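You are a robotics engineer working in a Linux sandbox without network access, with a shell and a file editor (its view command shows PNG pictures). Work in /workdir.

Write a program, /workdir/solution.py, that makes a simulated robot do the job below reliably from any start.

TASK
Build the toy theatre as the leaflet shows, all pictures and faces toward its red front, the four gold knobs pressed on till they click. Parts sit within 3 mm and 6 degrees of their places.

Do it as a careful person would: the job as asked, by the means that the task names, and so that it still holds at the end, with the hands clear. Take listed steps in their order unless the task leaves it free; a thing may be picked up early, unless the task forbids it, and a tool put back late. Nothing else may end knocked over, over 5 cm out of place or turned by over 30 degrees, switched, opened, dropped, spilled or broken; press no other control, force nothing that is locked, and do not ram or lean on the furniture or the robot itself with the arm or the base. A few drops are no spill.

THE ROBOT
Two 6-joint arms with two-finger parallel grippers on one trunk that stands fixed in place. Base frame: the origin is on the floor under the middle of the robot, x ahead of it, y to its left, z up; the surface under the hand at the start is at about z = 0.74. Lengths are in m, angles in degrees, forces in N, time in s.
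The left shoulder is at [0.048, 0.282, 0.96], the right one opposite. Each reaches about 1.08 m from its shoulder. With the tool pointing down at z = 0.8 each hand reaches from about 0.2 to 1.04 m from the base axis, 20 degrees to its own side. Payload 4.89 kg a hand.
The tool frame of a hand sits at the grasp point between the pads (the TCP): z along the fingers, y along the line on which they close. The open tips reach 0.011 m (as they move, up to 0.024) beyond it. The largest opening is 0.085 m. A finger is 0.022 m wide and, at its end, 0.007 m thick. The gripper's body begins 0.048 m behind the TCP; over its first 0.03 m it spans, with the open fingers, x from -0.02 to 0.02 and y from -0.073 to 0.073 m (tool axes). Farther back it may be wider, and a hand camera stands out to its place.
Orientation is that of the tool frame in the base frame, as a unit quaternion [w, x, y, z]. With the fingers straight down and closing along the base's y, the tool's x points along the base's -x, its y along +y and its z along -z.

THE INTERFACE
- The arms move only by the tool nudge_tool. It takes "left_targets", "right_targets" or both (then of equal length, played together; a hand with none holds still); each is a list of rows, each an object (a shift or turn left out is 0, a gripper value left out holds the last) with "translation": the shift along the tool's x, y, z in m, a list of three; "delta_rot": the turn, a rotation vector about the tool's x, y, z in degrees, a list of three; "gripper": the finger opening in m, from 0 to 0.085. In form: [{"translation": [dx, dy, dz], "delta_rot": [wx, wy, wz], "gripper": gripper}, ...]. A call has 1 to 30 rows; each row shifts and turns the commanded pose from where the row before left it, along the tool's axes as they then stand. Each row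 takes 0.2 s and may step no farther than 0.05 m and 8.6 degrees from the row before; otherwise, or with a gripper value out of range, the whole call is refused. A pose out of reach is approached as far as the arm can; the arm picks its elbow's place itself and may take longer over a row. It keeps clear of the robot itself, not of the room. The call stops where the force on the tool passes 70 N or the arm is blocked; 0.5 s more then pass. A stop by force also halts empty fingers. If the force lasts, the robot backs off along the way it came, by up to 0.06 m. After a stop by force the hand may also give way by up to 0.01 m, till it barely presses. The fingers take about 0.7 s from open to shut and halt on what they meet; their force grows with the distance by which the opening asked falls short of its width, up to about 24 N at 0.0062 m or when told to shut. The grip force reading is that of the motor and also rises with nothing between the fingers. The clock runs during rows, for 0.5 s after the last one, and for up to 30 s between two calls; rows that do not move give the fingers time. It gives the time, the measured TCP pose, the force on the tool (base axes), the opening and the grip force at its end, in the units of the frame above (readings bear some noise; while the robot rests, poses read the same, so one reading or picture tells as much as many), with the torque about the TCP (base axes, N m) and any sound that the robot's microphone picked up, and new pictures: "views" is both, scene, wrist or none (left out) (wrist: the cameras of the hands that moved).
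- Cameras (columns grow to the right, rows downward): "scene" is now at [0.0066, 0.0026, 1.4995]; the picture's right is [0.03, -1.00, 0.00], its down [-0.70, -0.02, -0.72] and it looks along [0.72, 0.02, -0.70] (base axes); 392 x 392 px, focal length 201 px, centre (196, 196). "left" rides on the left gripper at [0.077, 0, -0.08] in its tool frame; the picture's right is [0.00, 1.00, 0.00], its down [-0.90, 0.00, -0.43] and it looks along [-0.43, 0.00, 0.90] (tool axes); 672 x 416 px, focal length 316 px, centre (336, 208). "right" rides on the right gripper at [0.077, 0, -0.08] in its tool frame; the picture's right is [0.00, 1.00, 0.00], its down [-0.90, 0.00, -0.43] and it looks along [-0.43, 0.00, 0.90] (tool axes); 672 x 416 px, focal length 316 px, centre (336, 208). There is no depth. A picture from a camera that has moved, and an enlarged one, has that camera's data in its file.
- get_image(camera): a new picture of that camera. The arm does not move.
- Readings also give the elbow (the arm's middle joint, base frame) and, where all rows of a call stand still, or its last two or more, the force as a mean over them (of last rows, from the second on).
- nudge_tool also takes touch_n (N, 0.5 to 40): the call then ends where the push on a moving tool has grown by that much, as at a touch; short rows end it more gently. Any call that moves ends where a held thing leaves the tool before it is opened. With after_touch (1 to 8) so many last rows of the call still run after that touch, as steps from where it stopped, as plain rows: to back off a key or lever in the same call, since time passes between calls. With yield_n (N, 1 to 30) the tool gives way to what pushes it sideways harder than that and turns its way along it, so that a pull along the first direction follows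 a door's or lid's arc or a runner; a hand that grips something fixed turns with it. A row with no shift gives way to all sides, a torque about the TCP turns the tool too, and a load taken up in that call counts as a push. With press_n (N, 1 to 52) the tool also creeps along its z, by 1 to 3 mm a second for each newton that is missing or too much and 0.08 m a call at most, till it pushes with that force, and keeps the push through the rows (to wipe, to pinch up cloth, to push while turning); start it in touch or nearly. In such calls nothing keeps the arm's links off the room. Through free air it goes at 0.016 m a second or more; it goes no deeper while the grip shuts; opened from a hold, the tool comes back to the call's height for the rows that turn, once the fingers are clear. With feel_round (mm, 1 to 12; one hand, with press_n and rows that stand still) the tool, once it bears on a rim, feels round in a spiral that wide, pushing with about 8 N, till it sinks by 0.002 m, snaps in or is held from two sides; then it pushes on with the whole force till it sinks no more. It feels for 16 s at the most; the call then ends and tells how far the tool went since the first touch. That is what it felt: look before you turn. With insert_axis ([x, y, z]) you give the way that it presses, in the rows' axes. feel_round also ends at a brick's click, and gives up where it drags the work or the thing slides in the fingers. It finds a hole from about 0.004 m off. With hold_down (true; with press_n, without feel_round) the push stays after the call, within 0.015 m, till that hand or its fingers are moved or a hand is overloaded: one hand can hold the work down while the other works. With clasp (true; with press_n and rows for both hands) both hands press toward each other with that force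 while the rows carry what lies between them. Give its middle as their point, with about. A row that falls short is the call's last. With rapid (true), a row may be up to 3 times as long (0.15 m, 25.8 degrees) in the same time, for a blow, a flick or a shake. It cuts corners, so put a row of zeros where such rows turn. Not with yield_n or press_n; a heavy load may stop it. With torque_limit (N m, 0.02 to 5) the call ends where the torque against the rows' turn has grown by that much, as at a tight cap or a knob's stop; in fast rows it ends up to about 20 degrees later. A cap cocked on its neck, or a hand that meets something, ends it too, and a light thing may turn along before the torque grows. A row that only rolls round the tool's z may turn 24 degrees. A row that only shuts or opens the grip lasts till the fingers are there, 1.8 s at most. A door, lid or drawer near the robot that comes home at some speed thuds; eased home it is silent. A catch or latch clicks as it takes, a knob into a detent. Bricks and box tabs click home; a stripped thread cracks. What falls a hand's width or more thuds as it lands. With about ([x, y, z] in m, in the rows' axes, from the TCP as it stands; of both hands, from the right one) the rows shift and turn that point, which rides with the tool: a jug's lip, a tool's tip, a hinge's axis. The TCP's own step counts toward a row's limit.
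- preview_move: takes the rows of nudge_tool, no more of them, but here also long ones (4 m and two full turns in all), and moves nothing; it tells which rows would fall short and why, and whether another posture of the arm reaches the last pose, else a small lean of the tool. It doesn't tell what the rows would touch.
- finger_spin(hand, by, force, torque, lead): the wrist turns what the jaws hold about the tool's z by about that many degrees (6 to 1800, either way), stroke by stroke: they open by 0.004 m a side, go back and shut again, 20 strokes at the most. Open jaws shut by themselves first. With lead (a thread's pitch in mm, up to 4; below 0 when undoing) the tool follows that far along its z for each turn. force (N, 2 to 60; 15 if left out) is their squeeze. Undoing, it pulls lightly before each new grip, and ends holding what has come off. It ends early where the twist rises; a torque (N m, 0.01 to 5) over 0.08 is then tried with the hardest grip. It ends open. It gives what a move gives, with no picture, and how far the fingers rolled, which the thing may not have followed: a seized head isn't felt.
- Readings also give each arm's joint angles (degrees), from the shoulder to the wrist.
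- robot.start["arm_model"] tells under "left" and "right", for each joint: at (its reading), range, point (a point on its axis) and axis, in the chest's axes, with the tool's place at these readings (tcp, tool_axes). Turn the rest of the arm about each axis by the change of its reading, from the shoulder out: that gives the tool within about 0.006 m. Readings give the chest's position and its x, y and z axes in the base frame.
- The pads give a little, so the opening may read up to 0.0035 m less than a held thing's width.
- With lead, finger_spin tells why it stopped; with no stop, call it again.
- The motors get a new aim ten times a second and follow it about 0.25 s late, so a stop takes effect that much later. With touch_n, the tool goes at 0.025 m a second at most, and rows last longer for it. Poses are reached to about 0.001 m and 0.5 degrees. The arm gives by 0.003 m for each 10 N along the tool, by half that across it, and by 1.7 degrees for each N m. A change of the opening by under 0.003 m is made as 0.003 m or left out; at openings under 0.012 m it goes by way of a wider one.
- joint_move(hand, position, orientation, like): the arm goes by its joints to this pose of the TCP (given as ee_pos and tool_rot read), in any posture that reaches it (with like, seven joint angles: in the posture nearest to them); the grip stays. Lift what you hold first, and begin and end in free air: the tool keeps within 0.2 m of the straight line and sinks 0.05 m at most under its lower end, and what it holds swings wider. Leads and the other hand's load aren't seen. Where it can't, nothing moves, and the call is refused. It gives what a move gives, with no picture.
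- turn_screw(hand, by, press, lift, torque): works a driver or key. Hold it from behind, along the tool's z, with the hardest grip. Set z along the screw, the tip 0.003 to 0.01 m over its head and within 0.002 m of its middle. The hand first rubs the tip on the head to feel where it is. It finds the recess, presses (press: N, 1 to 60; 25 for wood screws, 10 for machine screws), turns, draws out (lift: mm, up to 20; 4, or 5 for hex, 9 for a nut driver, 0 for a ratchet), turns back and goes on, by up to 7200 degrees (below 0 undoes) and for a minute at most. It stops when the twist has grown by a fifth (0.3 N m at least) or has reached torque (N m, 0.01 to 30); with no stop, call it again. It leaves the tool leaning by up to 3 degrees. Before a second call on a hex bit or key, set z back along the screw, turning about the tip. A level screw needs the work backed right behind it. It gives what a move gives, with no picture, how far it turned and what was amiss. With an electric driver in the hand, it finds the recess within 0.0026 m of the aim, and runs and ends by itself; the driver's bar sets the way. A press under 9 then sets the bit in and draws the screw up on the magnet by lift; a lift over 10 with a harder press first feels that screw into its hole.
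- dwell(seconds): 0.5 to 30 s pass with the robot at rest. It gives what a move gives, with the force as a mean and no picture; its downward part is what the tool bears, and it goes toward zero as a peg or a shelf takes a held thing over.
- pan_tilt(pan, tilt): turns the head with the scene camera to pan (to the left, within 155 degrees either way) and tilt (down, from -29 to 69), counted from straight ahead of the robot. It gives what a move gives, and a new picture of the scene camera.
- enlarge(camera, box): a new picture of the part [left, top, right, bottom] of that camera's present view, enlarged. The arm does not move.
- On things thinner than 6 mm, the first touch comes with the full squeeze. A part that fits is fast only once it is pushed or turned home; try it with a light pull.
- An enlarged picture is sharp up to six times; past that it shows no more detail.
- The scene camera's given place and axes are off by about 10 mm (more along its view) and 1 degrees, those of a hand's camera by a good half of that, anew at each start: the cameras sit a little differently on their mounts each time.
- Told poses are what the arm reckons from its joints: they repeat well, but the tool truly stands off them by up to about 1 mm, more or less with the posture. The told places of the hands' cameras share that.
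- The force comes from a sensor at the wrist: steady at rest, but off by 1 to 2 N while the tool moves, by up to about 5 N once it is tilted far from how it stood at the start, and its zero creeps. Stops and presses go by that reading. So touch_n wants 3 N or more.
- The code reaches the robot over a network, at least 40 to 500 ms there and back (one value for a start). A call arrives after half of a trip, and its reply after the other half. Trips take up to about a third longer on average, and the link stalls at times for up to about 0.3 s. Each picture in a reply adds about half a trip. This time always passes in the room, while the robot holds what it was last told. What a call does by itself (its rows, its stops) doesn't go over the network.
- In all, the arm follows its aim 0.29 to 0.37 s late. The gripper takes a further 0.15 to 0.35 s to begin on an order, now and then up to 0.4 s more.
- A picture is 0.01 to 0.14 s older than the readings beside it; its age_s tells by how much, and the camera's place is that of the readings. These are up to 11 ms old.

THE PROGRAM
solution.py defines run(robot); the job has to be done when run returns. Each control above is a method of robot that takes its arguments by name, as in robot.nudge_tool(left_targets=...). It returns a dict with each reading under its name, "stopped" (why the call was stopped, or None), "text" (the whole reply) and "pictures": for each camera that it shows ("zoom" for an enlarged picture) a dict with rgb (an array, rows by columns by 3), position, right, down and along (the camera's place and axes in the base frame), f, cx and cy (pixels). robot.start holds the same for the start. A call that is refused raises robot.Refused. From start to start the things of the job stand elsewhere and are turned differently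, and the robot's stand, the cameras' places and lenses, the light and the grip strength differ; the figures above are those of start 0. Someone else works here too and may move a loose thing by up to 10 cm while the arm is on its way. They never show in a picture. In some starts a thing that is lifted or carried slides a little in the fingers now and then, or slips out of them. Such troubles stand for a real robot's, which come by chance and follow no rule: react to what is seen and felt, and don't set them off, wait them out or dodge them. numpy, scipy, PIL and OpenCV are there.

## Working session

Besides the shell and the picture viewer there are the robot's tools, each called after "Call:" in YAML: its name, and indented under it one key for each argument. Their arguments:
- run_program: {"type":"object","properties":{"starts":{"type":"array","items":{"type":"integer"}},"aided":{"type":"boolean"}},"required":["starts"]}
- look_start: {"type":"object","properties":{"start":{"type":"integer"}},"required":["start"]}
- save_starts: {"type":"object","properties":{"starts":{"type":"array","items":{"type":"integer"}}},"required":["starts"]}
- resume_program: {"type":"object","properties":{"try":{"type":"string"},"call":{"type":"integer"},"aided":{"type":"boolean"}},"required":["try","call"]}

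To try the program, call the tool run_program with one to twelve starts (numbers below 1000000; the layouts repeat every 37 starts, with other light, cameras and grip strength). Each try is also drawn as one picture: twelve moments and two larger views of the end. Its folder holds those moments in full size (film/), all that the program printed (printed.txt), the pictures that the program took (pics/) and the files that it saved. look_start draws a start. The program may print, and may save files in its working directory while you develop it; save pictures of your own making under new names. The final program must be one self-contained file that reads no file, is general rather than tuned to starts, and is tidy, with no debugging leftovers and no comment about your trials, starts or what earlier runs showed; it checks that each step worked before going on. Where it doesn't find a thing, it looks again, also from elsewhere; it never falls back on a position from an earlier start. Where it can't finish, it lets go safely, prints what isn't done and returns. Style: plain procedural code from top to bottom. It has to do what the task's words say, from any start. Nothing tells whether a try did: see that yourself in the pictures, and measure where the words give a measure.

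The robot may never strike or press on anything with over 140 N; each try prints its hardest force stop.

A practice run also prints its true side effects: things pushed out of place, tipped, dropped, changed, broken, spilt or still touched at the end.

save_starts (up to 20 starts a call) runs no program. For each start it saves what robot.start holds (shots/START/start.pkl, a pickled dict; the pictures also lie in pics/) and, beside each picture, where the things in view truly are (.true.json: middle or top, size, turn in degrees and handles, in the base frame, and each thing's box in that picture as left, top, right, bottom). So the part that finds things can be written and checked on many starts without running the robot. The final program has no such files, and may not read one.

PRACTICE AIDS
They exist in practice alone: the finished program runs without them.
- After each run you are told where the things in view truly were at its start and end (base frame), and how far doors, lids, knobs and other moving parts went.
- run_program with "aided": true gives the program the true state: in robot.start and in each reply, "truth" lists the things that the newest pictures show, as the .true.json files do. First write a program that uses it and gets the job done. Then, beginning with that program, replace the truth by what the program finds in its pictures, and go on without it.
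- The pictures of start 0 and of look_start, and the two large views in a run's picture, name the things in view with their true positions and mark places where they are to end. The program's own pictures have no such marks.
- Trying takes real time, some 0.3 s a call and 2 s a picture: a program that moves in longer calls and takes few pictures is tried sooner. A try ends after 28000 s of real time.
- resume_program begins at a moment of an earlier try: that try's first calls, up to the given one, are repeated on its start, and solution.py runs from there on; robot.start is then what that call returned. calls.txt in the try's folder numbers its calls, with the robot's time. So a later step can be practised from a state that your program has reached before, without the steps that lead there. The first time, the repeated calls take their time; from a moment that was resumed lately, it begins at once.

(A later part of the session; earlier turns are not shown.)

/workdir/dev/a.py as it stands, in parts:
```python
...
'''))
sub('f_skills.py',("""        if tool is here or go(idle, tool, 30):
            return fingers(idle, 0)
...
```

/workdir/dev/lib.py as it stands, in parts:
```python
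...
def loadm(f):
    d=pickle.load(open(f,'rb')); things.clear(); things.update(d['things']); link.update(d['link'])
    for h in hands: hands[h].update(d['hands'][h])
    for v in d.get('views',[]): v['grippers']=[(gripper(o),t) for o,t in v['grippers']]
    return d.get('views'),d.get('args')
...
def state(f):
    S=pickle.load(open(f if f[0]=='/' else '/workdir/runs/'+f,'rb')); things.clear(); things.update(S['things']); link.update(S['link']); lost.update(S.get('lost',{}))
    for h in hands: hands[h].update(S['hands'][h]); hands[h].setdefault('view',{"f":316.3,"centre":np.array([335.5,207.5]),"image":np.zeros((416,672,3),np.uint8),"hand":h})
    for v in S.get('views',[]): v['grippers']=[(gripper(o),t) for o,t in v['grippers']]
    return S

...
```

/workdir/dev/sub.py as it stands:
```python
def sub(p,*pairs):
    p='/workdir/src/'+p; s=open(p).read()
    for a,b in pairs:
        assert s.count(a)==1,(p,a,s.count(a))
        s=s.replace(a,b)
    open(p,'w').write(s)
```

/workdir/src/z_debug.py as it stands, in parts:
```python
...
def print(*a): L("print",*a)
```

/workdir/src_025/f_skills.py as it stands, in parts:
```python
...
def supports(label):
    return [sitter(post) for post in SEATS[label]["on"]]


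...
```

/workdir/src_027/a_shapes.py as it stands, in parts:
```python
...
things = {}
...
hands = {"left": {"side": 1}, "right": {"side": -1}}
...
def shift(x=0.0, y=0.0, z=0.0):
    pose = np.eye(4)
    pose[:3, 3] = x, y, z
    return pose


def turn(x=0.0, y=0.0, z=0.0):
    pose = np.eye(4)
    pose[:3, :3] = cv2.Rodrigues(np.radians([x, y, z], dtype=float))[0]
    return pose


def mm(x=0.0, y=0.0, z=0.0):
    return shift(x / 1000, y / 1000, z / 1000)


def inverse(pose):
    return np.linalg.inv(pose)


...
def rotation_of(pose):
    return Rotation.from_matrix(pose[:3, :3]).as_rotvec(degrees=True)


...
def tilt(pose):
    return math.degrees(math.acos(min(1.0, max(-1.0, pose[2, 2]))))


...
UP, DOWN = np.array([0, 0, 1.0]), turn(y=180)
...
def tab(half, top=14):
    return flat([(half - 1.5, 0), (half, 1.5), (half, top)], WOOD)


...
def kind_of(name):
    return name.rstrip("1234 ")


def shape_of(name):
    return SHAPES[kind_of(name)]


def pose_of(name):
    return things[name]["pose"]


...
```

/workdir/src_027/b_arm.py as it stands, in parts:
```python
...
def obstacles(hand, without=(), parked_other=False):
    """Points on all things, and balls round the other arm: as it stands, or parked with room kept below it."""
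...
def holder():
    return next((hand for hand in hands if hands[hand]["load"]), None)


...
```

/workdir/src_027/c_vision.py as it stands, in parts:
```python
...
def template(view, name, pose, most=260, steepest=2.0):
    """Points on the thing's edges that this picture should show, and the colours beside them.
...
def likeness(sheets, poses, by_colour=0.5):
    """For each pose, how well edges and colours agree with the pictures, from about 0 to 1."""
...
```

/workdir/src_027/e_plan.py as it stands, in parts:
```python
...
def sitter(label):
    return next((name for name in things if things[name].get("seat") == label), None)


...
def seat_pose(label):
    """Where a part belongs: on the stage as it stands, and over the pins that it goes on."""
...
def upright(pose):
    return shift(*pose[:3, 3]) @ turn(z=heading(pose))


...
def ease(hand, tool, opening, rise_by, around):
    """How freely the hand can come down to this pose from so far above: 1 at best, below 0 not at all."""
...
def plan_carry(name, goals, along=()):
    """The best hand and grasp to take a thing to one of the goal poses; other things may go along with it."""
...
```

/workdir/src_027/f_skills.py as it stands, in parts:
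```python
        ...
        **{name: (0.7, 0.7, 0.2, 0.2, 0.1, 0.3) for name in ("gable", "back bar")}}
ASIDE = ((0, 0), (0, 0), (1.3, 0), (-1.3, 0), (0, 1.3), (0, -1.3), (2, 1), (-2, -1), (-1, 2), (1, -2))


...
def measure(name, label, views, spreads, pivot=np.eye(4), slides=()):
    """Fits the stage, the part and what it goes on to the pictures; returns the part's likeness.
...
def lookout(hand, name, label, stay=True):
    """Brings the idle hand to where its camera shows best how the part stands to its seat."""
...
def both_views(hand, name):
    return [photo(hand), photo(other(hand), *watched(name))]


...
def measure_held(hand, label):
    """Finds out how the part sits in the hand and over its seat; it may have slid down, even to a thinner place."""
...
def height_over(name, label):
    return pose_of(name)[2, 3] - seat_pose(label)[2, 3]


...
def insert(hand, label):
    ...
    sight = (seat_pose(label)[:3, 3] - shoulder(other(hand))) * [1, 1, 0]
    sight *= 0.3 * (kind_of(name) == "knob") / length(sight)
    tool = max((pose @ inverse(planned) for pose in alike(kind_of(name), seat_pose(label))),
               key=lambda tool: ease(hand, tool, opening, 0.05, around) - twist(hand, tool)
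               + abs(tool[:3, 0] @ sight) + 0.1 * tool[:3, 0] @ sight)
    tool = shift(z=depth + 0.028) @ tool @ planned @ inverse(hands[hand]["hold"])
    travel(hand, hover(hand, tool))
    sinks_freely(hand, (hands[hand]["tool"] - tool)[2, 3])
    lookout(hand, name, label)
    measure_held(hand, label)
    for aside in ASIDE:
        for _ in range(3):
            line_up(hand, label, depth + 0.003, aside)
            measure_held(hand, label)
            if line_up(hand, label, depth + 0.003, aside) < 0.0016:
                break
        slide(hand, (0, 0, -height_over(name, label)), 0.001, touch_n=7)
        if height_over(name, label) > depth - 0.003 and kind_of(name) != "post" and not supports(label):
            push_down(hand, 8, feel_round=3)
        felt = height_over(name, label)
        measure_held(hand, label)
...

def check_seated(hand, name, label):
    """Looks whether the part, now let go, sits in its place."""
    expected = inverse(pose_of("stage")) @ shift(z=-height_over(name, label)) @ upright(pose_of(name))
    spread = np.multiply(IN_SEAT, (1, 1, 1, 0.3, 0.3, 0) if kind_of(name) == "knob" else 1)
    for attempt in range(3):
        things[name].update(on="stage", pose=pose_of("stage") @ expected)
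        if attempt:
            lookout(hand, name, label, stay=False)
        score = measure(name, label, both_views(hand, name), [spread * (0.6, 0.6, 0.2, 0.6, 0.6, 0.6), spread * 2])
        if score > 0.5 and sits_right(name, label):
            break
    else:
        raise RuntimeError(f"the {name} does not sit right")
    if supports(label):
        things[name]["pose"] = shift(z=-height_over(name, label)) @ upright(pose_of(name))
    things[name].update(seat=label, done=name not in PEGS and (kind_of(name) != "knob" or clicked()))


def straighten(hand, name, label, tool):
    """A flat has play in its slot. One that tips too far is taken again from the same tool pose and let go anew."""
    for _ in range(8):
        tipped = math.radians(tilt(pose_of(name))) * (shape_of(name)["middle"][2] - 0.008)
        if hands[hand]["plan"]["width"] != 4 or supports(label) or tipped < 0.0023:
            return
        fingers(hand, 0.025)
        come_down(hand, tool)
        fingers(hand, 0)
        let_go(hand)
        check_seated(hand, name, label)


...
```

```bash
cd /workdir; cat > dev/trace3.py <<'E'
import sys,re
exec(open('/workdir/dev/lib.py').read())
for d in sorted(glob.glob('/workdir/runs/02[5-7]_*')):
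  run=os.path.basename(d)
  T=open(d+'/log.txt').read().splitlines(); lab=None; G={}
  for prev,l in zip(T,T[1:]):
    if '== ' in l: lab=l.split('== ')[1].strip()
    if 'let go' in l and ' meas ' in prev and lab in('left curtain','right curtain','backdrop') and lab not in G:
        k=int(re.match(r'\[(\d+)',prev).group(1)); loadm(f'{d}/m{k:04d}.pkl'); h=holder()
        if h: G[lab]=(h,inverse(pose_of('stage'))@hands[h]['tool'],hands[h]['plan']['width'])
    if l.endswith('== back bar') and G:
        k=int(re.match(r'\[(\d+)',l).group(1)); state(f'{run}/s{k:04d}.pkl'); out=''
        for lab2,(h,g,w) in G.items():
            n=sitter(lab2); tool=pose_of('stage')@g; things[n]['pose']=seat_pose(lab2)
            p=plan_carry(n,[seat_pose(lab2)])
            out+=f" | {lab2[:5]} {h[0]} w{w:.0f} lean {tilt(tool@DOWN):2.0f} ease {ease(h,tool,0.025,0.045,obstacles(h,[n],True)):5.2f} plan {p['worth']:5.2f} w{p.get('width')}"
        print(run,out); G={}
E
python3 dev/trace3.py
```

```text
026_start51  | left  r w4 lean  1 ease  0.82 plan  0.64 w4 | right r w4 lean  0 ease  0.68 plan  0.60 w4 | backd l w4 lean 24 ease -1.00 plan  0.97 w4
026_start53  | left  r w40 lean 18 ease -1.00 plan  0.65 w4 | right r w40 lean 12 ease -1.00 plan  0.64 w4 | backd l w4 lean  1 ease  1.00 plan  1.00 w4
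026_start56  | left  r w4 lean  0 ease  0.53 plan  0.61 w4 | right r w4 lean  0 ease  0.51 plan  0.58 w4 | backd l w4 lean 24 ease  1.00 plan  0.97 w4
026_start74  | left  r w4 lean  0 ease  0.66 plan  0.62 w4 | right r w4 lean  1 ease  0.56 plan  0.66 w4 | backd l w4 lean  1 ease  1.00 plan  0.97 w4
026_start75  | left  r w4 lean  1 ease  0.57 plan  0.61 w4 | right r w4 lean 12 ease  0.70 plan  0.60 w4 | backd l w4 lean  1 ease  1.00 plan  1.00 w4
026_start76  | left  r w4 lean 24 ease  0.77 plan  0.58 w4 | right r w4 lean  0 ease  0.47 plan  0.65 w4 | backd l w4 lean  0 ease  1.00 plan  0.97 w4
026_start77  | left  r w4 lean 11 ease  0.89 plan  0.70 w4 | right l w40 lean  0 ease -1.00 plan  0.60 w4 | backd l w4 lean  0 ease  1.00 plan  1.00 w4
027_start55  | left  r w4 lean 12 ease  0.82 plan  0.66 w4 | right r w4 lean 18 ease  0.37 plan  0.59 w4 | backd l w4 lean 12 ease  1.00 plan  1.00 w4
027_start75  | left  r w4 lean  0 ease  0.68 plan  0.64 w4 | right r w4 lean 12 ease  0.66 plan  0.64 w4 | backd l w4 lean  0 ease  1.00 plan  1.00 w4
027_start77  | left  r w4 lean 12 ease  0.69 plan  0.71 w4 | right r w4 lean  1 ease  0.73 plan  0.61 w4 | backd l w4 lean  0 ease  1.00 plan  1.00 w4
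027_start78  | left  r w4 lean  0 ease  0.65 plan  0.66 w4 | right r w4 lean  0 ease  0.51 plan  0.62 w4 | backd l w4 lean  0 ease  1.00 plan  0.97 w4
027_start79  | left  r w4 lean  0 ease  0.53 plan  0.64 w4 | right r w4 lean  1 ease  0.66 plan  0.60 w4 | backd l w4 lean  0 ease  1.00 plan  0.97 w4
027_start80  | left  r w4 lean  0 ease  0.64 plan  0.59 w4 | right r w4 lean  0 ease  0.56 plan  0.65 w4 | backd l w4 lean  0 ease  1.00 plan  0.97 w4
027_start81  | left  r w4 lean 12 ease  0.64 plan  0.60 w4 | right r w4 lean 12 ease  0.67 plan  0.70 w4 | backd l w4 lean 12 ease  1.00 plan  0.97 w4
027_start82  | left  r w4 lean  0 ease  0.51 plan  0.60 w4 | right r w4 lean 12 ease  0.42 plan  0.61 w4 | backd l w4 lean 12 ease  0.62 plan  0.93 w4
```

```bash
cd /workdir; cat > dev/goes.py <<'E'
import glob,re
for d in sorted(glob.glob('runs/02[2-7]_*')):
    try: T=open(d+'/log.txt').read().splitlines()
    except: continue
    lab=None;n=0;stops=0
    for l in T:
        if '== ' in l: lab=l.split('== ')[1]; n=0
        if ' meas ' in l: n+=1
        if 'let go' in l or '!!' in l:
            if n>4: print(d[5:],lab,n,l[:60] if '!!' in l else '')
            n=0 if 'let go' not in l else -1
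E
python3 dev/goes.py; grep -n -A40 "== gable" runs/027_start81/log.txt | cut -c1-150 | sed -n 1,50p
```

```text
026_start55 left curtain 5 
027_start75 gable 5 
027_start80 back right post 7 
027_start81 gable 22 [859 1456 202] !! insert the gable did not go in
027_start81 gable 8 
027_start82 back left post 5 
226:[744 1329 180] == gable
227-[747 1336 180]  plan gable left lean 12 worth 0.94 w 4
228-[753 1343 180]   look 0.96 [1.0, -0.1, 0.0] [0.0, -0.0, 0.0]
229-[757 1353 180]   grip 4.0 [1.4, -0.3, 1.0]
230-[761 1364 181]    carry low point [(90, 46, 46), (87, 20, 46), (87, 20, 209), (82, 0, 209)]
231-[768 1370 183]   meas 0.93 off [1.0, 2.8, 42.9] [0.4, 0.6, -0.4] chg [0.4, 0.4, -3.9] [0.5, 0.5, -0.2] stage [0.0, -0.9, -0.0]
232-[773 1376 183]   meas 0.91 off [0.0, -0.1, 20.3] [-0.2, -0.3, 0.0] chg [0.1, 0.2, -0.4] [0.4, -0.1, -0.1] stage [-0.3, 0.4, 0.1]
233-[775 1382 184]    stop: row 19 (left): the force on the tool changed [] [0.8241, 0.0064, 0.946] [0.4, -0.2, -0.1]
234-[777 1382 184]   meas 0.91 off [5.0, -0.7, 8.6] [-0.3, -3.5, 0.3] chg [4.9, 0.1, 0.1] [0.4, -3.6, -0.1] stage [0.0, 0.1, 0.1]
235-[782 1386 185]   meas 0.84 off [1.1, 1.2, 22.0] [0.3, 0.0, -0.4] chg [0.2, 0.1, 0.5] [0.3, 0.0, -0.0] stage [0.2, -0.4, -0.1]
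236-[785 1388 186]   meas 0.91 off [-1.5, -0.1, 20.8] [-0.1, 0.2, -0.0] chg [-0.8, 0.2, 0.4] [0.4, 0.2, -0.1] stage [0.2, 0.5, 0.1]
237-[788 1393 186]    stop: row 8 (left): the force on the tool changed  [] [0.8248, 0.0053, 0.9552] [0.7, -0.7, 0.1]
238-[790 1393 187]   meas 0.87 off [0.4, -0.3, 18.1] [-0.1, 0.3, -0.0] chg [-0.7, 0.2, 0.4] [0.4, 0.1, -0.1] stage [-0.4, 0.1, -0.0]
239-[795 1396 188]   meas 0.89 off [1.3, 0.2, 20.8] [-0.1, 0.1, 0.1] chg [-0.4, 0.1, 0.3] [0.4, 0.2, -0.0] stage [0.1, -0.1, 0.0]
240-[796 1400 188]    stop: row 8 (left): the force on the tool changed  [] [0.8241, 0.0063, 0.9553] [0.3, 0.4, 1.3]
241-[798 1400 189]   meas 0.88 off [2.0, -0.0, 18.0] [-0.1, 0.3, 0.1] chg [-0.2, 0.1, 0.2] [0.4, 0.2, -0.0] stage [-0.2, 0.1, 0.1]
242-[803 1403 190]   meas 0.88 off [-1.0, 0.9, 20.8] [-0.1, 0.1, 0.0] chg [-0.6, 0.1, 0.3] [0.4, 0.2, -0.1] stage [0.1, -0.2, -0.1]
243-[806 1408 190]    stop: row 8 (left): the force on the tool changed  [] [0.8254, 0.0029, 0.9553] [0.5, 0.2, 0.3]
244-[808 1408 191]   meas 0.88 off [-1.3, -0.9, 18.0] [-0.0, 0.3, 0.0] chg [-0.3, 0.1, 0.2] [0.5, 0.1, -0.0] stage [-0.0, 0.1, 0.0]
245-[813 1412 191]   meas 0.87 off [0.8, 2.0, 20.4] [-0.1, 0.1, 0.1] chg [-0.0, 0.1, 0.1] [0.4, 0.1, 0.0] stage [-0.0, -0.0, -0.0]
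246-[816 1417 192]    stop: row 9 (left): the force on the tool changed  [] [0.8237, 0.0041, 0.9552] [1.0, -0.5, 1.1]
247-[818 1417 192]   meas 0.87 off [0.2, 1.1, 18.1] [-0.1, 0.2, 0.0] chg [-0.1, 0.1, 0.4] [0.4, 0.1, -0.0] stage [0.2, -0.3, 0.0]
248-[822 1420 193]   meas 0.87 off [0.0, -1.2, 20.7] [-0.1, 0.1, 0.1] chg [0.1, 0.1, 0.4] [0.4, 0.1, 0.0] stage [-0.1, 0.2, 0.0]
249-[823 1423 193]    stop: row 9 (left): the force on the tool changed  [] [0.826, 0.0044, 0.9553] [-0.7, -0.7, 0.3]
250-[825 1423 194]   meas 0.88 off [0.2, -1.3, 18.0] [-0.1, 0.2, 0.0] chg [0.2, 0.0, 0.2] [0.4, 0.1, -0.0] stage [0.1, -0.1, 0.0]
251-[829 1426 195]   meas 0.89 off [1.3, 0.5, 20.5] [-0.2, 0.1, 0.1] chg [-0.8, 0.1, 0.2] [0.3, 0.2, -0.0] stage [-0.2, 0.1, -0.1]
252-[831 1430 195]    stop: row 8 (left): the force on the tool changed  [] [0.823, 0.0068, 0.9552] [0.2, -0.3, 1.5]
253-[833 1430 196]   meas 0.86 off [2.9, 1.0, 18.0] [-0.1, 0.2, -0.0] chg [-0.2, 0.1, 0.3] [0.4, 0.0, -0.0] stage [0.1, 0.2, 0.1]
254-[837 1433 197]   meas 0.89 off [-2.7, -0.7, 21.6] [-0.1, 0.1, -0.0] chg [-0.7, 0.2, 0.6] [0.4, 0.2, -0.0] stage [0.3, -0.6, 0.0]
255-[839 1437 197]    stop: row 9 (left): the force on the tool changed  [] [0.8261, 0.0034, 0.9553] [0.1, -0.6, 1.4]
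256-[841 1437 198]   meas 0.89 off [-1.1, -1.2, 18.0] [-0.1, 0.3, 0.0] chg [-0.2, 0.1, 0.3] [0.4, 0.1, -0.0] stage [-0.2, 0.4, 0.0]
257-[846 1440 199]   meas 0.86 off [-1.2, 1.9, 20.7] [-0.1, 0.1, 0.1] chg [-0.4, 0.2, 0.2] [0.4, 0.1, -0.1] stage [-0.1, -0.0, -0.1]
258-[847 1444 199]    stop: row 8 (left): the force on the tool changed  [] [0.823, 0.0028, 0.9554] [-0.5, 0.2, 1.8]
259-[849 1444 200]   meas 0.89 off [-1.1, 1.9, 18.1] [-0.1, 0.3, 0.0] chg [-0.4, 0.1, 0.3] [0.4, 0.1, -0.0] stage [-0.0, 0.0, 0.0]
260-[853 1446 201]   meas 0.88 off [-0.3, -1.7, 20.8] [-0.0, 0.3, -0.2] chg [-1.2, 0.3, 0.2] [0.5, 0.3, -0.1] stage [0.5, -0.0, 0.0]
261-[856 1453 201]    stop: row 17 (left): the force on the tool changed [] [0.8269, 0.0077, 0.9469] [0.6, -0.5, 1.6]
262-[858 1453 202]   meas 0.91 off [-0.1, -3.0, 9.5] [-0.1, 4.3, -0.0] chg [-4.9, 0.1, 0.1] [0.5, 3.4, -0.0] stage [-0.7, 0.2, -0.1]
263-[859 1456 202] !! insert the gable did not go in
264-[859 1456 202] print Mishap: the gable did not go in
265-[862 1461 202] -- look again
266-[864 1466 202]    carry low point [(80, 56, 207), (80, 56, 288)]
--
268:[879 1478 204] == gable
269-[881 1484 204]    carry low point [(80, 55, 183), (82, 0, 208)]
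270-[888 1490 206]   meas 0.92 off [-1.3, -2.5, 39.3] [0.0, 0.7, 0.0] chg [-0.8, 0.1, -6.6] [0.5, 0.6, -0.2] stage [-0.4, 1.0, -0.0]
271-[896 1498 207]   meas 0.91 off [0.2, 1.2, 22.2] [-0.1, 0.1, 0.1] chg [0.4, 0.2, 1.0] [0.4, -0.2, -0.1] stage [0.0, 0.1, 0.1]
272-[899 1503 207]    stop: row 8 (left): the force on the tool changed  [] [0.826, 0.0052, 0.9617] [0.0, -0.2, 0.7]
273-[901 1503 208]   meas 0.92 off [-1.7, -1.4, 18.2] [-0.0, 0.2, -0.2] chg [-0.1, 0.2, 0.7] [0.5, -0.1, -0.1] stage [0.2, 0.5, 0.1]
274-[905 1506 209]   meas 0.91 off [-0.4, 0.4, 21.0] [-0.0, 0.1, -0.2] chg [-0.1, 0.2, 0.8] [0.5, -0.1, -0.1] stage [0.1, -0.3, -0.0]
275-[906 1511 209]    stop: row 17 (left): the force on the tool changed [] [0.8232, 0.0069, 0.9529] [0.6, -0.6, 1.9]
```

```bash
cd /workdir; cat > /tmp/ed.py <<'E'
exec(open('/workdir/dev/sub.py').read())
sub('f_skills.py',
('''ASIDE = ((0, 0), (0, 0), (1.3, 0), (-1.3, 0), (0, 1.3), (0, -1.3), (2, 1), (-2, -1), (-1, 2), (1, -2))
''','''ASIDE = ((0, 0), (0, 0), (0, 1.3), (0, 0), (0, -1.3), (1.3, 0), (0, 0), (-1.3, 0), (1, 2), (0, 0), (-1, -2), (2, -1))
TALL = ("curtain", "backdrop")
'''),
('''    lookout(hand, name, label)
    measure_held(hand, label)
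    for aside in ASIDE:
        for _ in range(3):
''','''    for attempt, aside in enumerate(ASIDE):
        if attempt % 3 == 0:
            lookout(hand, name, label, stay=not attempt)
            measure_held(hand, label)
        for _ in range(3):
'''),
('''def check_seated(hand, name, label):
''','''def lean_in_slot(name, label, views):
    """The pose of a seated flat, which can only tip about its tab."""
    poses = seat_pose(label) @ mm(z=7) @ np.array([turn(x=angle) for angle in np.arange(-4, 4.1, 0.25)]) @ mm(z=-7)
    return poses[likeness([template(view, name, seat_pose(label)) for view in views], poses, 0.2).argmax()]


def check_seated(hand, name, label):
'''),
('''        score = measure(name, label, both_views(hand, name), [spread * (0.6, 0.6, 0.2, 0.6, 0.6, 0.6), spread * 2])
''','''        views = both_views(hand, name)
        score = measure(name, label, views, [spread * (0.6, 0.6, 0.2, 0.6, 0.6, 0.6), spread * 2])
'''),
('''        things[name]["pose"] = shift(z=-height_over(name, label)) @ upright(pose_of(name))
    things[name].update(seat''','''        things[name]["pose"] = shift(z=-height_over(name, label)) @ upright(pose_of(name))
    elif kind_of(name) in TALL:
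        things[name]["pose"] = lean_in_slot(name, label, views)
    things[name].update(seat'''),
('''    """A flat has play in its slot. One that tips too far is taken again from the same tool pose and let go anew."""
    for _ in range(8):
        tipped = math.radians(tilt(pose_of(name))) * (shape_of(name)["middle"][2] - 0.008)
        if hands[hand]["plan"]["width"] != 4 or supports(label) or tipped < 0.0023:
            return
''','''    """A tall flat has play in its slot. One that leans far is taken again from the same tool pose and let go anew."""
    for _ in range(8):
        if kind_of(name) not in TALL or hands[hand]["plan"]["width"] != 4 or tilt(pose_of(name)) < 1.6:
            return
'''))
E
python3 /tmp/ed.py; diff src_027/f_skills.py src/f_skills.py
cat > dev/trace4.py <<'E'
import sys,re
exec(open('/workdir/dev/lib.py').read())
for run in sys.argv[1:]:
  T=open(f'/workdir/runs/{run}/log.txt').read().splitlines(); lab=None; out=''
  for prev,l in zip(T,T[1:]):
    if '== ' in l: lab=l.split('== ')[1].strip()
    if 'let go' in prev and ' meas ' in l and lab in('left curtain','right curtain','backdrop'):
        k=int(re.match(r'\[(\d+)',l).group(1))
        V,a=loadm(f'/workdir/runs/{run}/m{k:04d}.pkl'); n=a[0]
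        measure(n,lab,V,a[2],a[3])
        out+=f" {lab[0]}{k} {rotation_of(inverse(seat_pose(lab))@pose_of(n))[0]:.1f}/{rotation_of(inverse(seat_pose(lab))@lean_in_slot(n,lab,V))[0]:.2f}"
  print(run[4:],out)
E
(python3 dev/trace4.py 027_start55 027_start75 027_start77 027_start78 026_start51 026_start53 026_start56 > /tmp/a.txt 2>&1 &  python3 dev/trace4.py 027_start79 027_start80 027_start81 027_start82 026_start74 026_start75 026_start76 026_start77 > /tmp/b.txt 2>&1; wait); cat /tmp/a.txt /tmp/b.txt
```

```text
9c9,10
< ASIDE = ((0, 0), (0, 0), (1.3, 0), (-1.3, 0), (0, 1.3), (0, -1.3), (2, 1), (-2, -1), (-1, 2), (1, -2))
---
> ASIDE = ((0, 0), (0, 0), (0, 1.3), (0, 0), (0, -1.3), (1.3, 0), (0, 0), (-1.3, 0), (1, 2), (0, 0), (-1, -2), (2, -1))
> TALL = ("curtain", "backdrop")
272,274c273,276
<     lookout(hand, name, label)
<     measure_held(hand, label)
<     for aside in ASIDE:
---
>     for attempt, aside in enumerate(ASIDE):
>         if attempt % 3 == 0:
>             lookout(hand, name, label, stay=not attempt)
>             measure_held(hand, label)
290a293,298
> def lean_in_slot(name, label, views):
>     """The pose of a seated flat, which can only tip about its tab."""
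>     poses = seat_pose(label) @ mm(z=7) @ np.array([turn(x=angle) for angle in np.arange(-4, 4.1, 0.25)]) @ mm(z=-7)
>     return poses[likeness([template(view, name, seat_pose(label)) for view in views], poses, 0.2).argmax()]
> 
> 
299c307,308
<         score = measure(name, label, both_views(hand, name), [spread * (0.6, 0.6, 0.2, 0.6, 0.6, 0.6), spread * 2])
---
>         views = both_views(hand, name)
>         score = measure(name, label, views, [spread * (0.6, 0.6, 0.2, 0.6, 0.6, 0.6), spread * 2])
305a315,316
>     elif kind_of(name) in TALL:
>         things[name]["pose"] = lean_in_slot(name, label, views)
310c321
<     """A flat has play in its slot. One that tips too far is taken again from the same tool pose and let go anew."""
---
>     """A tall flat has play in its slot. One that leans far is taken again from the same tool pose and let go anew."""
312,313c323
<         tipped = math.radians(tilt(pose_of(name))) * (shape_of(name)["middle"][2] - 0.008)
<         if hands[hand]["plan"]["width"] != 4 or supports(label) or tipped < 0.0023:
---
>         if kind_of(name) not in TALL or hands[hand]["plan"]["width"] != 4 or tilt(pose_of(name)) < 1.6:
start55  l476 1.8/1.75 r510 -2.1/-2.00 b547 0.3/0.25
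start75  l387 0.9/-0.75 r418 -1.2/-1.50 b453 -1.3/-1.75
start77  l479 -0.0/0.25 r514 1.7/2.00 b549 0.7/1.50
start78  l383 -0.0/-0.25 r415 2.4/2.50 r424 -1.2/-1.00 b461 -0.1/0.00
start51  l502 2.1/2.25 r531 0.0/0.25 b569 -1.0/-1.75
start53  l862 -3.2/-3.25 r893 3.2/3.00 b927 -0.2/-0.50
start56  l366 -0.6/-0.75 r394 0.8/0.75 b424 0.0/0.00
start79  l381 0.1/0.00 r415 -0.0/0.00 b446 -0.2/-0.25
start80  l375 0.7/1.00 r407 -2.2/-2.25 b437 -0.9/-1.25
start81  l460 -2.5/-2.50 l470 1.1/1.50 r505 0.6/-3.00 b541 2.6/3.00 b549 -0.0/0.00
start82  l386 -2.5/-2.50 l394 -3.3/-3.25 l403 0.9/1.00 r438 -0.2/-0.25 b474 0.0/-0.25
start74  l372 2.3/2.50 r401 0.2/0.00 b431 -1.5/-1.50
start75  l462 0.0/0.00 r490 0.6/0.75 b521 0.0/-0.25
start76  l517 -3.1/-2.50 l525 -2.8/-2.50 l534 -1.1/-1.00 r568 0.8/1.25 b598 -2.5/-2.50 b606 -2.4/-2.50 b615 -3.2/-3.25 b624 0.3/0.25
start77  l389 -0.1/0.25 r524 3.5/3.75 b553 2.8/3.25 b562 -0.3/0.00
```

```bash
cd /workdir; cat src/d_survey.py; cat src/h_search.py
```

```text
# ---------------------------------------------------------------- looking over the table

SEARCHES = {
    "stage": {"angles": range(0, 180, 4), "flips": (0, 180), "spread": (6, 6, 0, 0, 0, 2)},
    "leaflet": {"angles": range(-115, -64, 5), "spread": (8, 8, 0, 0, 0, 4), "count": 6},
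    "left rack": {"angles": range(-180, 0, 4), "spread": (5, 5, 0, 0, 0, 2)},
    "right rack": {"angles": range(-180, 0, 4), "spread": (5, 5, 0, 0, 0, 2)},
    **{name: {"angles": range(0, 180, 3), "spread": (10, 3, 0, 0, 0, 1.5)} for name in ("gable", "back bar")},
    **{name: {"spread": (4, 4, 0, 0, 0, 0)} for name in PEGS},
    **{name: {"spread": (3, 3, 0, 0, 0, 0), "count": 8} for name in KNOBS},
}


def wake(robot):
    link.update(robot=robot, walls=[], heard="", part=None, tried=[], raked=[], missed=[],
                table=shift(0.2, -0.7, TABLE) @ turn(z=-90))
    note(robot.start)
    for hand, state in hands.items():
        state.update(true=np.eye(4), white=np.ones(3, np.float32), load=None)
        state["mount"] = inverse(state["tool"]) @ told_pose(robot.start["pictures"][hand])
        state["view"] = view_of(hand, robot.start["pictures"][hand])


def overview(wander=0.0):
    """Pictures of the whole table from above; the free hands pass high over it side by side."""
    views = []
    for hand in hands:
        park(hand)
        fingers(hand, 0)
    for x, lean in ((0.42, 10), (0.60, 5), (0.78, 0)):
        for hand in free_hands():
            aside = wander * chance.uniform(-1, 1, 3)
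            travel(hand, shift(x + aside[0], 0.22 * hands[hand]["side"] + aside[1], 1.10) @ turn(y=lean)
                   @ turn(z=600 * aside[2]) @ DOWN)
            views.append(photo(hand))
    for hand in hands:
        park(hand)
    return views


def balance_white(views):
    for hand, state in hands.items():
        pixels = np.array([v["image"][::4, ::4] for v in views if v["hand"] == hand], np.float32).reshape(-1, 3)
        grey = pixels[(pixels.min(1) > 50) & (pixels.min(1) > 0.78 * pixels.max(1))]
        state["white"] = 1 / np.median(grey / grey.mean(1, keepdims=True), 0)


def find_standing(name, views):
    """Enters a thing that stands on the table, if the pictures show it well enough."""
    found = spot(name, views, **SEARCHES[name])
    if not found or found[0][1] < 0.62:
        return False
    if name in things:
        relocate(name, found[0][0])
    else:
        things[name] = {"pose": found[0][0]}
        for part, (x, y) in IN_RACK.get(name, {}).items():
            things[part] = {"pose": pose_of(name) @ mm(x, y, 6), "on": name}
    return True


def shown_colours(views, points, normal, bodies):
    """The colour labels at those of the points that the pictures show, weighted by how squarely they do."""
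    votes = np.zeros(DARK + 1)
    for view in views:
        eye, pixels = view["camera"][:3, 3], project(view, points)
        rays = (points - eye) / length(points - eye)[:, None]
        shown = in_frame(view, pixels) & (cast(eye, rays, bodies + view["grippers"])[0] > length(points - eye) - 0.001)
        np.add.at(votes, lookup(develop(view)["labels"], pixels), shown * np.maximum(-rays @ normal - 0.1, 0))
    return votes


def sort_bars(views):
    """Of the loose bars, the gable is the one whose arch shows bare wood."""
    loose = [name for name in ("gable", "back bar") if name in things and not things[name].get("seat")]
    rim = np.array([(x, 0, z) for x, z in arc(88, 42, 10, 35, 145, 24)]) / 1000
    woods = [shown_colours(views, carry(pose_of(name), rim), pose_of(name)[:3, 2], []) for name in loose]
    woods = [votes[WOOD] / (votes[WOOD] + votes[BLUE] + 1) for votes in woods]
    if len(loose) == 2 and woods[1] > woods[0]:
        things["gable"], things["back bar"] = things["back bar"], things["gable"]


def find_stars():
    """Looks at the gable from its sides until it is clear which is the blue one, its front."""
    sides, views = [pose_of("gable"), pose_of("gable") @ turn(z=180)], []
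    face = np.array([(x, -2, z) for x in range(-60, 61, 6) for z in range(16, 38, 4)]) / 1000
    nearest_first = sorted(hands, key=lambda hand: length(shoulder(hand) - middle_of("gable")))
    for slant, hand, bearing in itertools.product((40, 25), nearest_first, (60, -60, 120, -120, 90, -90)):
        if go(hand, view_from(middle_of("gable"), 0.33, heading(sides[0]) + bearing, slant)):
            views.append(photo(hand))
            bodies = [(shape_of(name), pose_of(name)) for name in things]
            votes = [shown_colours(views, carry(side, face), -side[:3, 1], bodies) for side in sides]
            blue = [vote[BLUE] - vote[WOOD] for vote in votes]
            if abs(blue[0] - blue[1]) > 18:
                things["gable"]["pose"] = sides[np.argmax(blue)]
                return
    raise RuntimeError("the gable's stars were not found")


def survey():
    """Finds the table and all things on it, and calibrates both cameras on the way."""
    things.clear()
    views = overview()
    balance_white(views)
    for attempt in range(3):
        found = spot("stage", views, **SEARCHES["stage"], among=1)
        if found and found[0][1] > 0.55:
            break
        views += overview(0.04)
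    else:
        raise RuntimeError("the stage was not found")
    things["stage"] = {"pose": found[0][0]}
    calibrate(views)
    link["table"] = find_table(views)
    things["other work"] = {"pose": link["table"]}
    link["walls"] = [inverse(link["table"])[axis] * -1 + [0, 0, 0, far] for axis, far in ((0, 0.02), (1, 0.72))]
    if not find_standing("leaflet", views):
        things["leaflet"] = {"pose": shift(pose_of("stage")[0, 3] + 0.1, pose_of("stage")[1, 3], TABLE) @ turn(z=-90)}
    for hand, state in hands.items():
        for bearing, slant in ((-30, 35), (60, 15), (-30, 5), (-120, 15)):
            if go(hand, drawn_in(hand, view_from(middle_of("stage"), 0.33, bearing * state["side"], slant))):
                views.append(photo(hand))
        park(hand)
    calibrate(views)
    find_standing("leaflet", views)
    for attempt in range(3):
        if any(name not in things for name in SEARCHES):
            newest = overview(0.04) if attempt else views
            for name in [name for name in SEARCHES if name not in things]:
                find_standing(name, newest)
    sort_bars(views)
# ---------------------------------------------------------------- finding a part that fell, however it lies

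VOXEL = 0.004
BEARINGS = np.array([(turn(z=a) @ turn(y=-up))[:3, 0] for up, angles in
                     ((0, np.arange(8) * 22.5), (45, np.arange(8) * 45), (90, [0])) for a in angles])
BASES = ("stage", *IN_RACK)
LEVELS = TABLE + np.array([0, RACK_TOP, STAGE_TOP]) / 1000


def novelty(view, colours):
    """Per pixel, at half size: unforeseen edges by their bearing in space, colour that speaks for or against
    the part, how much each of the two counts, and the distance of what is known to be there."""
    pixels = np.stack(np.meshgrid(*[np.arange(0.0, n, 2) for n in view["image"].shape[1::-1]]), -1)
    eye, rays, size = view["camera"][:3, 3], rays_through(view, pixels.reshape(-1, 2)), pixels.shape[:2]
    depth, colour, normal, owner = cast(eye, rays, bodies_but(view, None))
    plain = np.isin(owner, [k for k, name in enumerate(things) if name in BASES]) & (colour == WOOD)
    plain = (plain | (owner < 0) & on_table(eye[:2] + rays[:, :2] * depth[:, None])).reshape(size)
    faces = (owner * 10 + colour + normal @ [1.1, 1.7, 2.3]).reshape(size).astype(np.float32)
    plain &= cv2.morphologyEx(faces, cv2.MORPH_GRADIENT, np.ones((3, 3))) < 0.01
    plain = cv2.erode(plain.astype(np.uint8), np.ones((2, 2)))
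    labels, edges = develop(view)["labels"][::2, ::2], cv2.dilate(view["edges"].astype(np.float32), np.ones((3, 3)))
    across = np.cross(rays[:, None], BEARINGS @ link["table"][:3, :3].T) @ view["camera"][:3, :3]
    direction = (np.arctan2(across[..., 1], across[..., 0]) * DIRECTIONS / np.pi).round().astype(int) % DIRECTIONS
    edges = np.take_along_axis(edges[::2, ::2], direction.reshape(*size, -1), 2)
    speaks = np.where(np.isin(labels, colours), plain * (labels != colour.reshape(size)), -1.0)
    known = np.where(owner < len(things), depth, 0).reshape(size)
    layers = np.dstack([edges * plain[..., None], speaks * (labels != DARK), plain, labels != DARK])
    return layers.astype(np.float16), known


def evidence(name, views):
    """For each cell of the space over the table: how well all pictures agree on edges and on the part's colours."""
    colours = [c for piece in shape_of(name)["solids"] for c in piece["colours"] if c != DARK]
    frame, pictures = link["table"] @ shift(-1.24, -0.04, -0.006), [(view, *novelty(view, colours)) for view in views]
    field = np.zeros((len(BEARINGS) + 1, 320, 195, 44), np.int8)
    for first in range(0, field.shape[1], 8):
        slab = field[:, first:first + 8]
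        cells = carry(frame, (np.indices(slab.shape[1:]).reshape(3, -1).T + (first, 0, 0)) * VOXEL)
        sums = np.zeros((len(cells), len(BEARINGS) + 3), np.float32)
        for view, layers, known in pictures:
            pixels = project(view, cells)
            shown = np.flatnonzero(in_frame(view, pixels))
            shown = shown[length(cells[shown] - view["camera"][:3, 3]) < lookup(known, pixels[shown] / 2)]
            sums[shown] += lookup(layers, pixels[shown] / 2)
        edges, speaks, plain, looks = np.split(sums.T, [-3, -2, -1])
        shares = np.concatenate([edges / (plain + 1), np.where(looks > 0, speaks / (looks + 1), -1)])
        slab[:] = 100 * shares.reshape(slab.shape)
    return field, frame


def wire_of(form):
    """Points along a shape's outer edges, with their directions and the normals of the faces beside them."""
    pieces = [piece for piece in form["solids"] if np.ptp(piece["corners"], axis=0).min() > 0.001]
    rows = []
    for piece in pieces:
        for a, b, f, g in piece["edges"]:
            start, way = piece["corners"][a], piece["corners"][b] - piece["corners"][a]
            for share in np.arange(chance.uniform(0, 0.002), length(way), 0.002) / length(way):
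                if all((p["planes"] @ [*start + share * way, 1]).max() > 0.0002 for p in pieces if p is not piece):
                    rows.append([start + share * way, way / length(way), *piece["planes"][[f, g], :3]])
    return chance.permutation(np.array(rows))


def hunches(name, views, count):
    """Poses in all orientations at which the part fits the evidence best."""
    form, (field, frame) = shape_of(name), evidence(name, views)
    core = form["solids"][0]["middle"]
    wire, body = wire_of(form), chance.permutation(form["cloud"])[:20] * 0.9 - core * 0.9
    wide = np.stack([ndimage.maximum_filter(layer, 3) for layer in field])
    stir = ndimage.gaussian_filter(np.maximum(field[:-1].max(0) - 30, 0).astype(np.float32), form["radius"] / VOXEL / 3)
    ranked = np.append(np.flatnonzero(field[-1] > -35), 0)
    promise = field[-1].flat[ranked] / 100 + stir.flat[ranked] / (stir.max() + 1e-6)
    ranked = ranked[np.argsort(-promise * chance.uniform(0.6, 1, len(promise)))]
    tries = [(rotation, ranked[:5000]) for rotation in
             Rotation.random(600 if kind_of(name) in ROUND else 2500, random_state=chance).as_matrix()]
    for rest, level in itertools.product((np.eye(4), turn(x=90)), LEVELS):
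        floor = round((level - frame[2, 3] - carry(rest, form["corners"] - core)[:, 2].min()) / VOXEL)
        places = np.append(ranked[ranked % field.shape[3] == floor][:8000], ranked[0])
        tries += [((turn(z=angle) @ rest)[:3, :3], places) for angle in range(0, 360, 6)]
    found = []
    for rotation, places in tries:
        rim = wire[np.not_equal(*(wire[:, 2:] @ rotation[2] > 0.1).T)][:40]
        points = np.concatenate([rim[:, 0] - core, body]) @ rotation.T / VOXEL
        layer = np.append(np.abs(rim[:, 1] @ rotation.T @ BEARINGS.T).argmax(1), [len(BEARINGS)] * len(body))
        steps = np.column_stack([layer, points.round()]).astype(int) @ wide.strides
        sums = wide.take(steps[:, None] + places, mode="clip").sum(0, dtype=np.int32)
        size = np.linalg.det(np.cov(points[:, :2].T) + 0.15 * np.cov(points[:, 2]) * np.eye(2)) ** 0.25
        found.append(((sums.max() / len(layer) - 30) * size, size, rotation, points, layer, places[sums.argmax()]))
    poses = []
    for _, size, rotation, points, layer, place in sorted(found, key=lambda f: -f[0])[:300]:
        best = shift(*np.unravel_index(place, field.shape[1:]))
        for spread in (1, 0.6, 0.35, 0.2):
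            twists = chance.normal(size=(150, 6)) * np.repeat([1200, 9], 3) * spread * (np.arange(150) > 0)[:, None]
            near = best @ twisted(twists)
            cells = (points @ near[:, :3, :3].transpose(0, 2, 1) + near[:, None, :3, 3]).round().astype(int)
            scores = field.take(layer * field.strides[0] + cells @ field.strides[1:], mode="clip").mean(1)
            best = near[scores.argmax()]
        best[:3] = np.column_stack([best[:3, :3] @ rotation, best[:3, 3] * VOXEL])
        poses.append(((scores.max() - 20) * size, frame @ best @ shift(*-core)))
    chosen = []
    for _, pose in sorted(poses, key=lambda p: -p[0]):
        crowd = [kept for kept in chosen if length(carry(pose, core) - carry(kept, core)) < 0.04]
        if len(chosen) < count and len(crowd) < 5 and all(apart(name, pose, kept) > 0.006 for kept in crowd):
            chosen.append(pose)
    return chosen


def apart(name, pose, rival):
    """How far, on average, the part's surface at one pose is from that at another."""
    return cKDTree(cloud_of(name, rival)).query(cloud_of(name, pose)[::7])[0].mean()


def flips(name):
    """Turns about the part's middle that leave its outline much the same."""
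    core = shift(*shape_of(name)["solids"][0]["middle"])
    turns = [turn(x=x) @ turn(z=z) for x in (0, 180) for z in ((0,) if kind_of(name) in ROUND else (0, 180))]
    return [core @ rotation @ inverse(core) for rotation in turns]


def sockets(name):
    """The places that are free for a part, in its rack or in the theatre: what it is on there, its seat, its pose."""
    kind = kind_of(name)
    places = [(rack, None, pose_of(rack) @ mm(*slot, 6)) for rack in IN_RACK if rack in things
              for part, slot in IN_RACK[rack].items() if kind_of(part) == kind]
    places += [("stage", label, seat_pose(label)) for label, place in SEATS.items()
               if place["kind"] == kind and all(supports(label))]
    return [place for place in places
            if all(n == name or length((pose_of(n) - place[2])[:3, 3]) > 0.005 for n in things)]


def socket_at(name, pose, most_up):
    return next((place for place in sockets(name) if tilt(pose) < 9 and length((pose - place[2])[:2, 3]) < 0.004
                 and -0.003 < (pose - place[2])[2, 3] < most_up), None)


def standing_out(name, views, pose):
    """How much better the pictures fit the part at this pose than a little beside it; about 1.2 if it is there."""
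    sheets = [template(view, name, pose, 150) for view in views]
    beside = [shift(*0.007 * way / length(way)) @ pose for way in chance.normal(size=(40, 3))]
    scores = likeness(sheets, np.array([pose, *beside]))
    shown = sum(sheet["size"] for sheet in sheets) / (8000 * shape_of(name)["radius"])
    sunk = 0 if socket_at(name, pose, 0.02) else max(overlap(name, pose), TABLE - cloud_of(name, pose)[:, 2].min())
    taken = any(apart(name, pose, pose_of(n)) < 0.004 for n in things if n != name and kind_of(n) == kind_of(name))
    return (2 * scores[0] - scores[1:].mean()) * min(1, shown) ** 0.5 - 30 * max(0, sunk - 0.002) - taken


def freedoms(name):
    """Shifts by 1 mm, and the turns about a part's middle that move its ends as far."""
    arms = shape_of(name)["corners"] - shape_of(name)["middle"]
    turns = [0.06 / length(np.cross(arms, axis)).max() for axis in np.eye(3)]
    return np.array([1, 1, 1, *turns[:2], turns[2] * (kind_of(name) not in ROUND)])


def fit_freely(name, views, pose, sizes=(3, 1.2)):
    """The likeliest pose near this one, in all six freedoms, and its worth."""
    views = best_views(name, views, pose, 6)
    for size in sizes:
        pose = seek(name, views, pose, freedoms(name) * size, shift(*shape_of(name)["middle"]))[0]
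    return pose, standing_out(name, views, pose)


def search(name, views, guesses):
    """Where the pictures show the part, and how well."""
    fits = [fit_freely(name, views, pose) for pose in [*guesses, *hunches(name, views, 12)]]
    fits += [fit_freely(name, views, pose, (1, 0.5)) for *_, pose in sockets(name)]
    if name in SEARCHES:
        fits += [fit_freely(name, views, pose, (1.2,)) for pose, _ in spot(name, views, **SEARCHES[name])[:2]]
    for count, turns in ((4, flips(name)), (3, [np.eye(4)] * 2)):
        fits = sorted(fits, key=lambda fit: -fit[1])[:count]
        fits += [fit_freely(name, views, pose @ flip) for pose, _ in fits for flip in turns]
    return max(fits, key=lambda fit: fit[1])


def close_views(points, weights, size):
    """Three pictures for each free hand, from close by and from different sides, of as many points as can be seen."""
    views = []
    for hand in free_hands():
        around, options = obstacles(hand), []
        for aim in chance.choice(points, 150, p=weights / weights.sum()):
            tool = drawn_in(hand, view_from(aim, 0.34, chance.uniform(-180, 180), chance.uniform(0, 45)))
            if (reaches(hand, tool) and abs(posture(hand, tool)[1]) < 200
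                    and clearance(hand, tool, 0.04, around) > 0.025):
                options.append((tool, aim, shows(framing(hand, tool, aim, size), points)))
        for _ in range(3):
            options.sort(key=lambda option: -(weights @ option[2]) * min(
                [0.25, *[length((view["camera"] - option[0] @ hands[hand]["mount"])[:3, 3]) for view in views]]))
            aim = next((aim for tool, aim, _ in options[:8] if go(hand, tool)), None)
            if aim is not None:
                views.append(photo(hand, aim, size))
                weights = weights * (1 - 0.6 * shows(views[-1], points))
        park(hand)
    return views


def hiding_places(name, views):
    """Places over the table, weighted by how near such a part was lost and how little the pictures show them."""
    lasts = [state["pose"][:2, 3] for n, state in lost.items() if kind_of(n) == kind_of(name)]
    places = PLAN[on_table(PLAN)]
    near = sum(np.exp(-length(places - last) / 0.08) for last in lasts or [middle_of("stage")[:2]])
    places = chance.choice(places, 500, p=near / near.sum())
    points = np.column_stack([places, TABLE + chance.choice((0.01, 0.033), 500)])
    above_all = cast(np.array([0.7, 0, 9.0]), (points - (0.7, 0, 9)) / length(points - (0.7, 0, 9))[:, None],
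                     [(shape_of(n), pose_of(n)) for n in (*BASES, "leaflet") if n in things])[0]
    points = points[above_all > length(points - (0.7, 0, 9))]
    return points, np.prod([1 - 0.6 * shows(view, points) for view in views] + [np.ones(len(points))], 0)


def at_rest(name, views, pose):
    """The pose, squared up and set on what is just under it, if the pictures bear that out."""
    middle, views = carry(pose, shape_of(name)["middle"]), best_views(name, views, pose, 6)
    axes = UP[None] if kind_of(name) in ROUND else np.eye(3)
    axis = pose[:3, :3] @ axes[np.abs(axes @ pose[2, :3]).argmax()]
    square = shift(*middle) @ turn(*np.degrees(np.cross(axis * np.sign(axis[2]), UP))) @ shift(*-middle) @ pose
    for option in (square, pose):
        drops = cloud_of(name, option)[:, 2].min() - LEVELS
        option = shift(z=-drops[np.abs(drops).argmin()]) @ option
        if length(cloud_of(name, option) - cloud_of(name, pose)).max() < 0.006:
            option = seek(name, views, option, (1, 1, 0, 0, 0, 0.5), inverse(option) @ shift(*middle))[0]
            if standing_out(name, views, option) > standing_out(name, views, pose) - 0.13:
                return option
    return pose


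def enter(name, views, pose):
    """Enters a part that was found: in its rack, in its seat, standing, or fallen."""
    things[name] = {"pose": pose}
    adjust(views, [name], [unknown(freedoms(name) * 1.5, [name], pivot=shift(*shape_of(name)["middle"])),
                           *[unknown((0.5, 0.5, 0.5, 0.1, 0.1, 0.1), views=[view]) for view in views]], (4, 3))
    if name in EITHER_WAY and pose[2, 2] < 0:
        things[name]["pose"] = pose_of(name) @ flips(name)[2]
    base, label, _ = socket_at(name, pose_of(name), 0.003) or (None, None, None)
    if label:
        measure(name, label, best_views(name, views, pose, 3), [IN_SEAT])
    if base and (not label or sits_right(name, label)):
        stayed = name in lost and lost[name]["seat"] == label and lost[name].get("done")
        return things[name].update(on=base, seat=label, done=stayed or name not in PEGS and kind_of(name) != "knob")
    pose = at_rest(name, views, pose_of(name))
    fallen = kind_of(name) not in STANDS or tilt(pose) > 1
    if fallen and kind_of(name) in ROUND:
        pose = pose @ turn(z=math.degrees(math.atan2(pose[2, 1], pose[2, 0])))
    things[name] = {"pose": pose, "fallen": fallen}


def lose(name):
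    lost[name] = things.pop(name)
    lost[name].setdefault("seat", None)


def look_for(name, views):
    """Looks for a part in the pictures, then from close by where it seems to be or may be hidden, and enters it."""
    aims, poses = [], [lost[name]["pose"]] if name in lost else []
    for least in (1.0, 1.0, 1.0, 0.9, 0.8, 0.8, 0.75):
        pose, worth = search(name, views, poses) if views else (poses[0], 1.0)
        poses, middle = [pose], carry(pose, shape_of(name)["middle"])
        checked = any(length(aim - middle) < 0.04 for aim in aims)
        if checked and worth > least:
            return enter(name, best_views(name, views, pose, 6), pose)
        if not checked and worth > least - 0.2:
            aims.append(middle)
            points = (chance.choice(cloud_of(name, pose), 80) + middle) / 2 + 0.002 * UP
            views = views[-18:] + close_views(points, np.ones(80), 0.16 + 2 * shape_of(name)["radius"])
        else:
            views = views[-18:] + close_views(*hiding_places(name, views), 1.0)
    return link["missed"].append(name)
```

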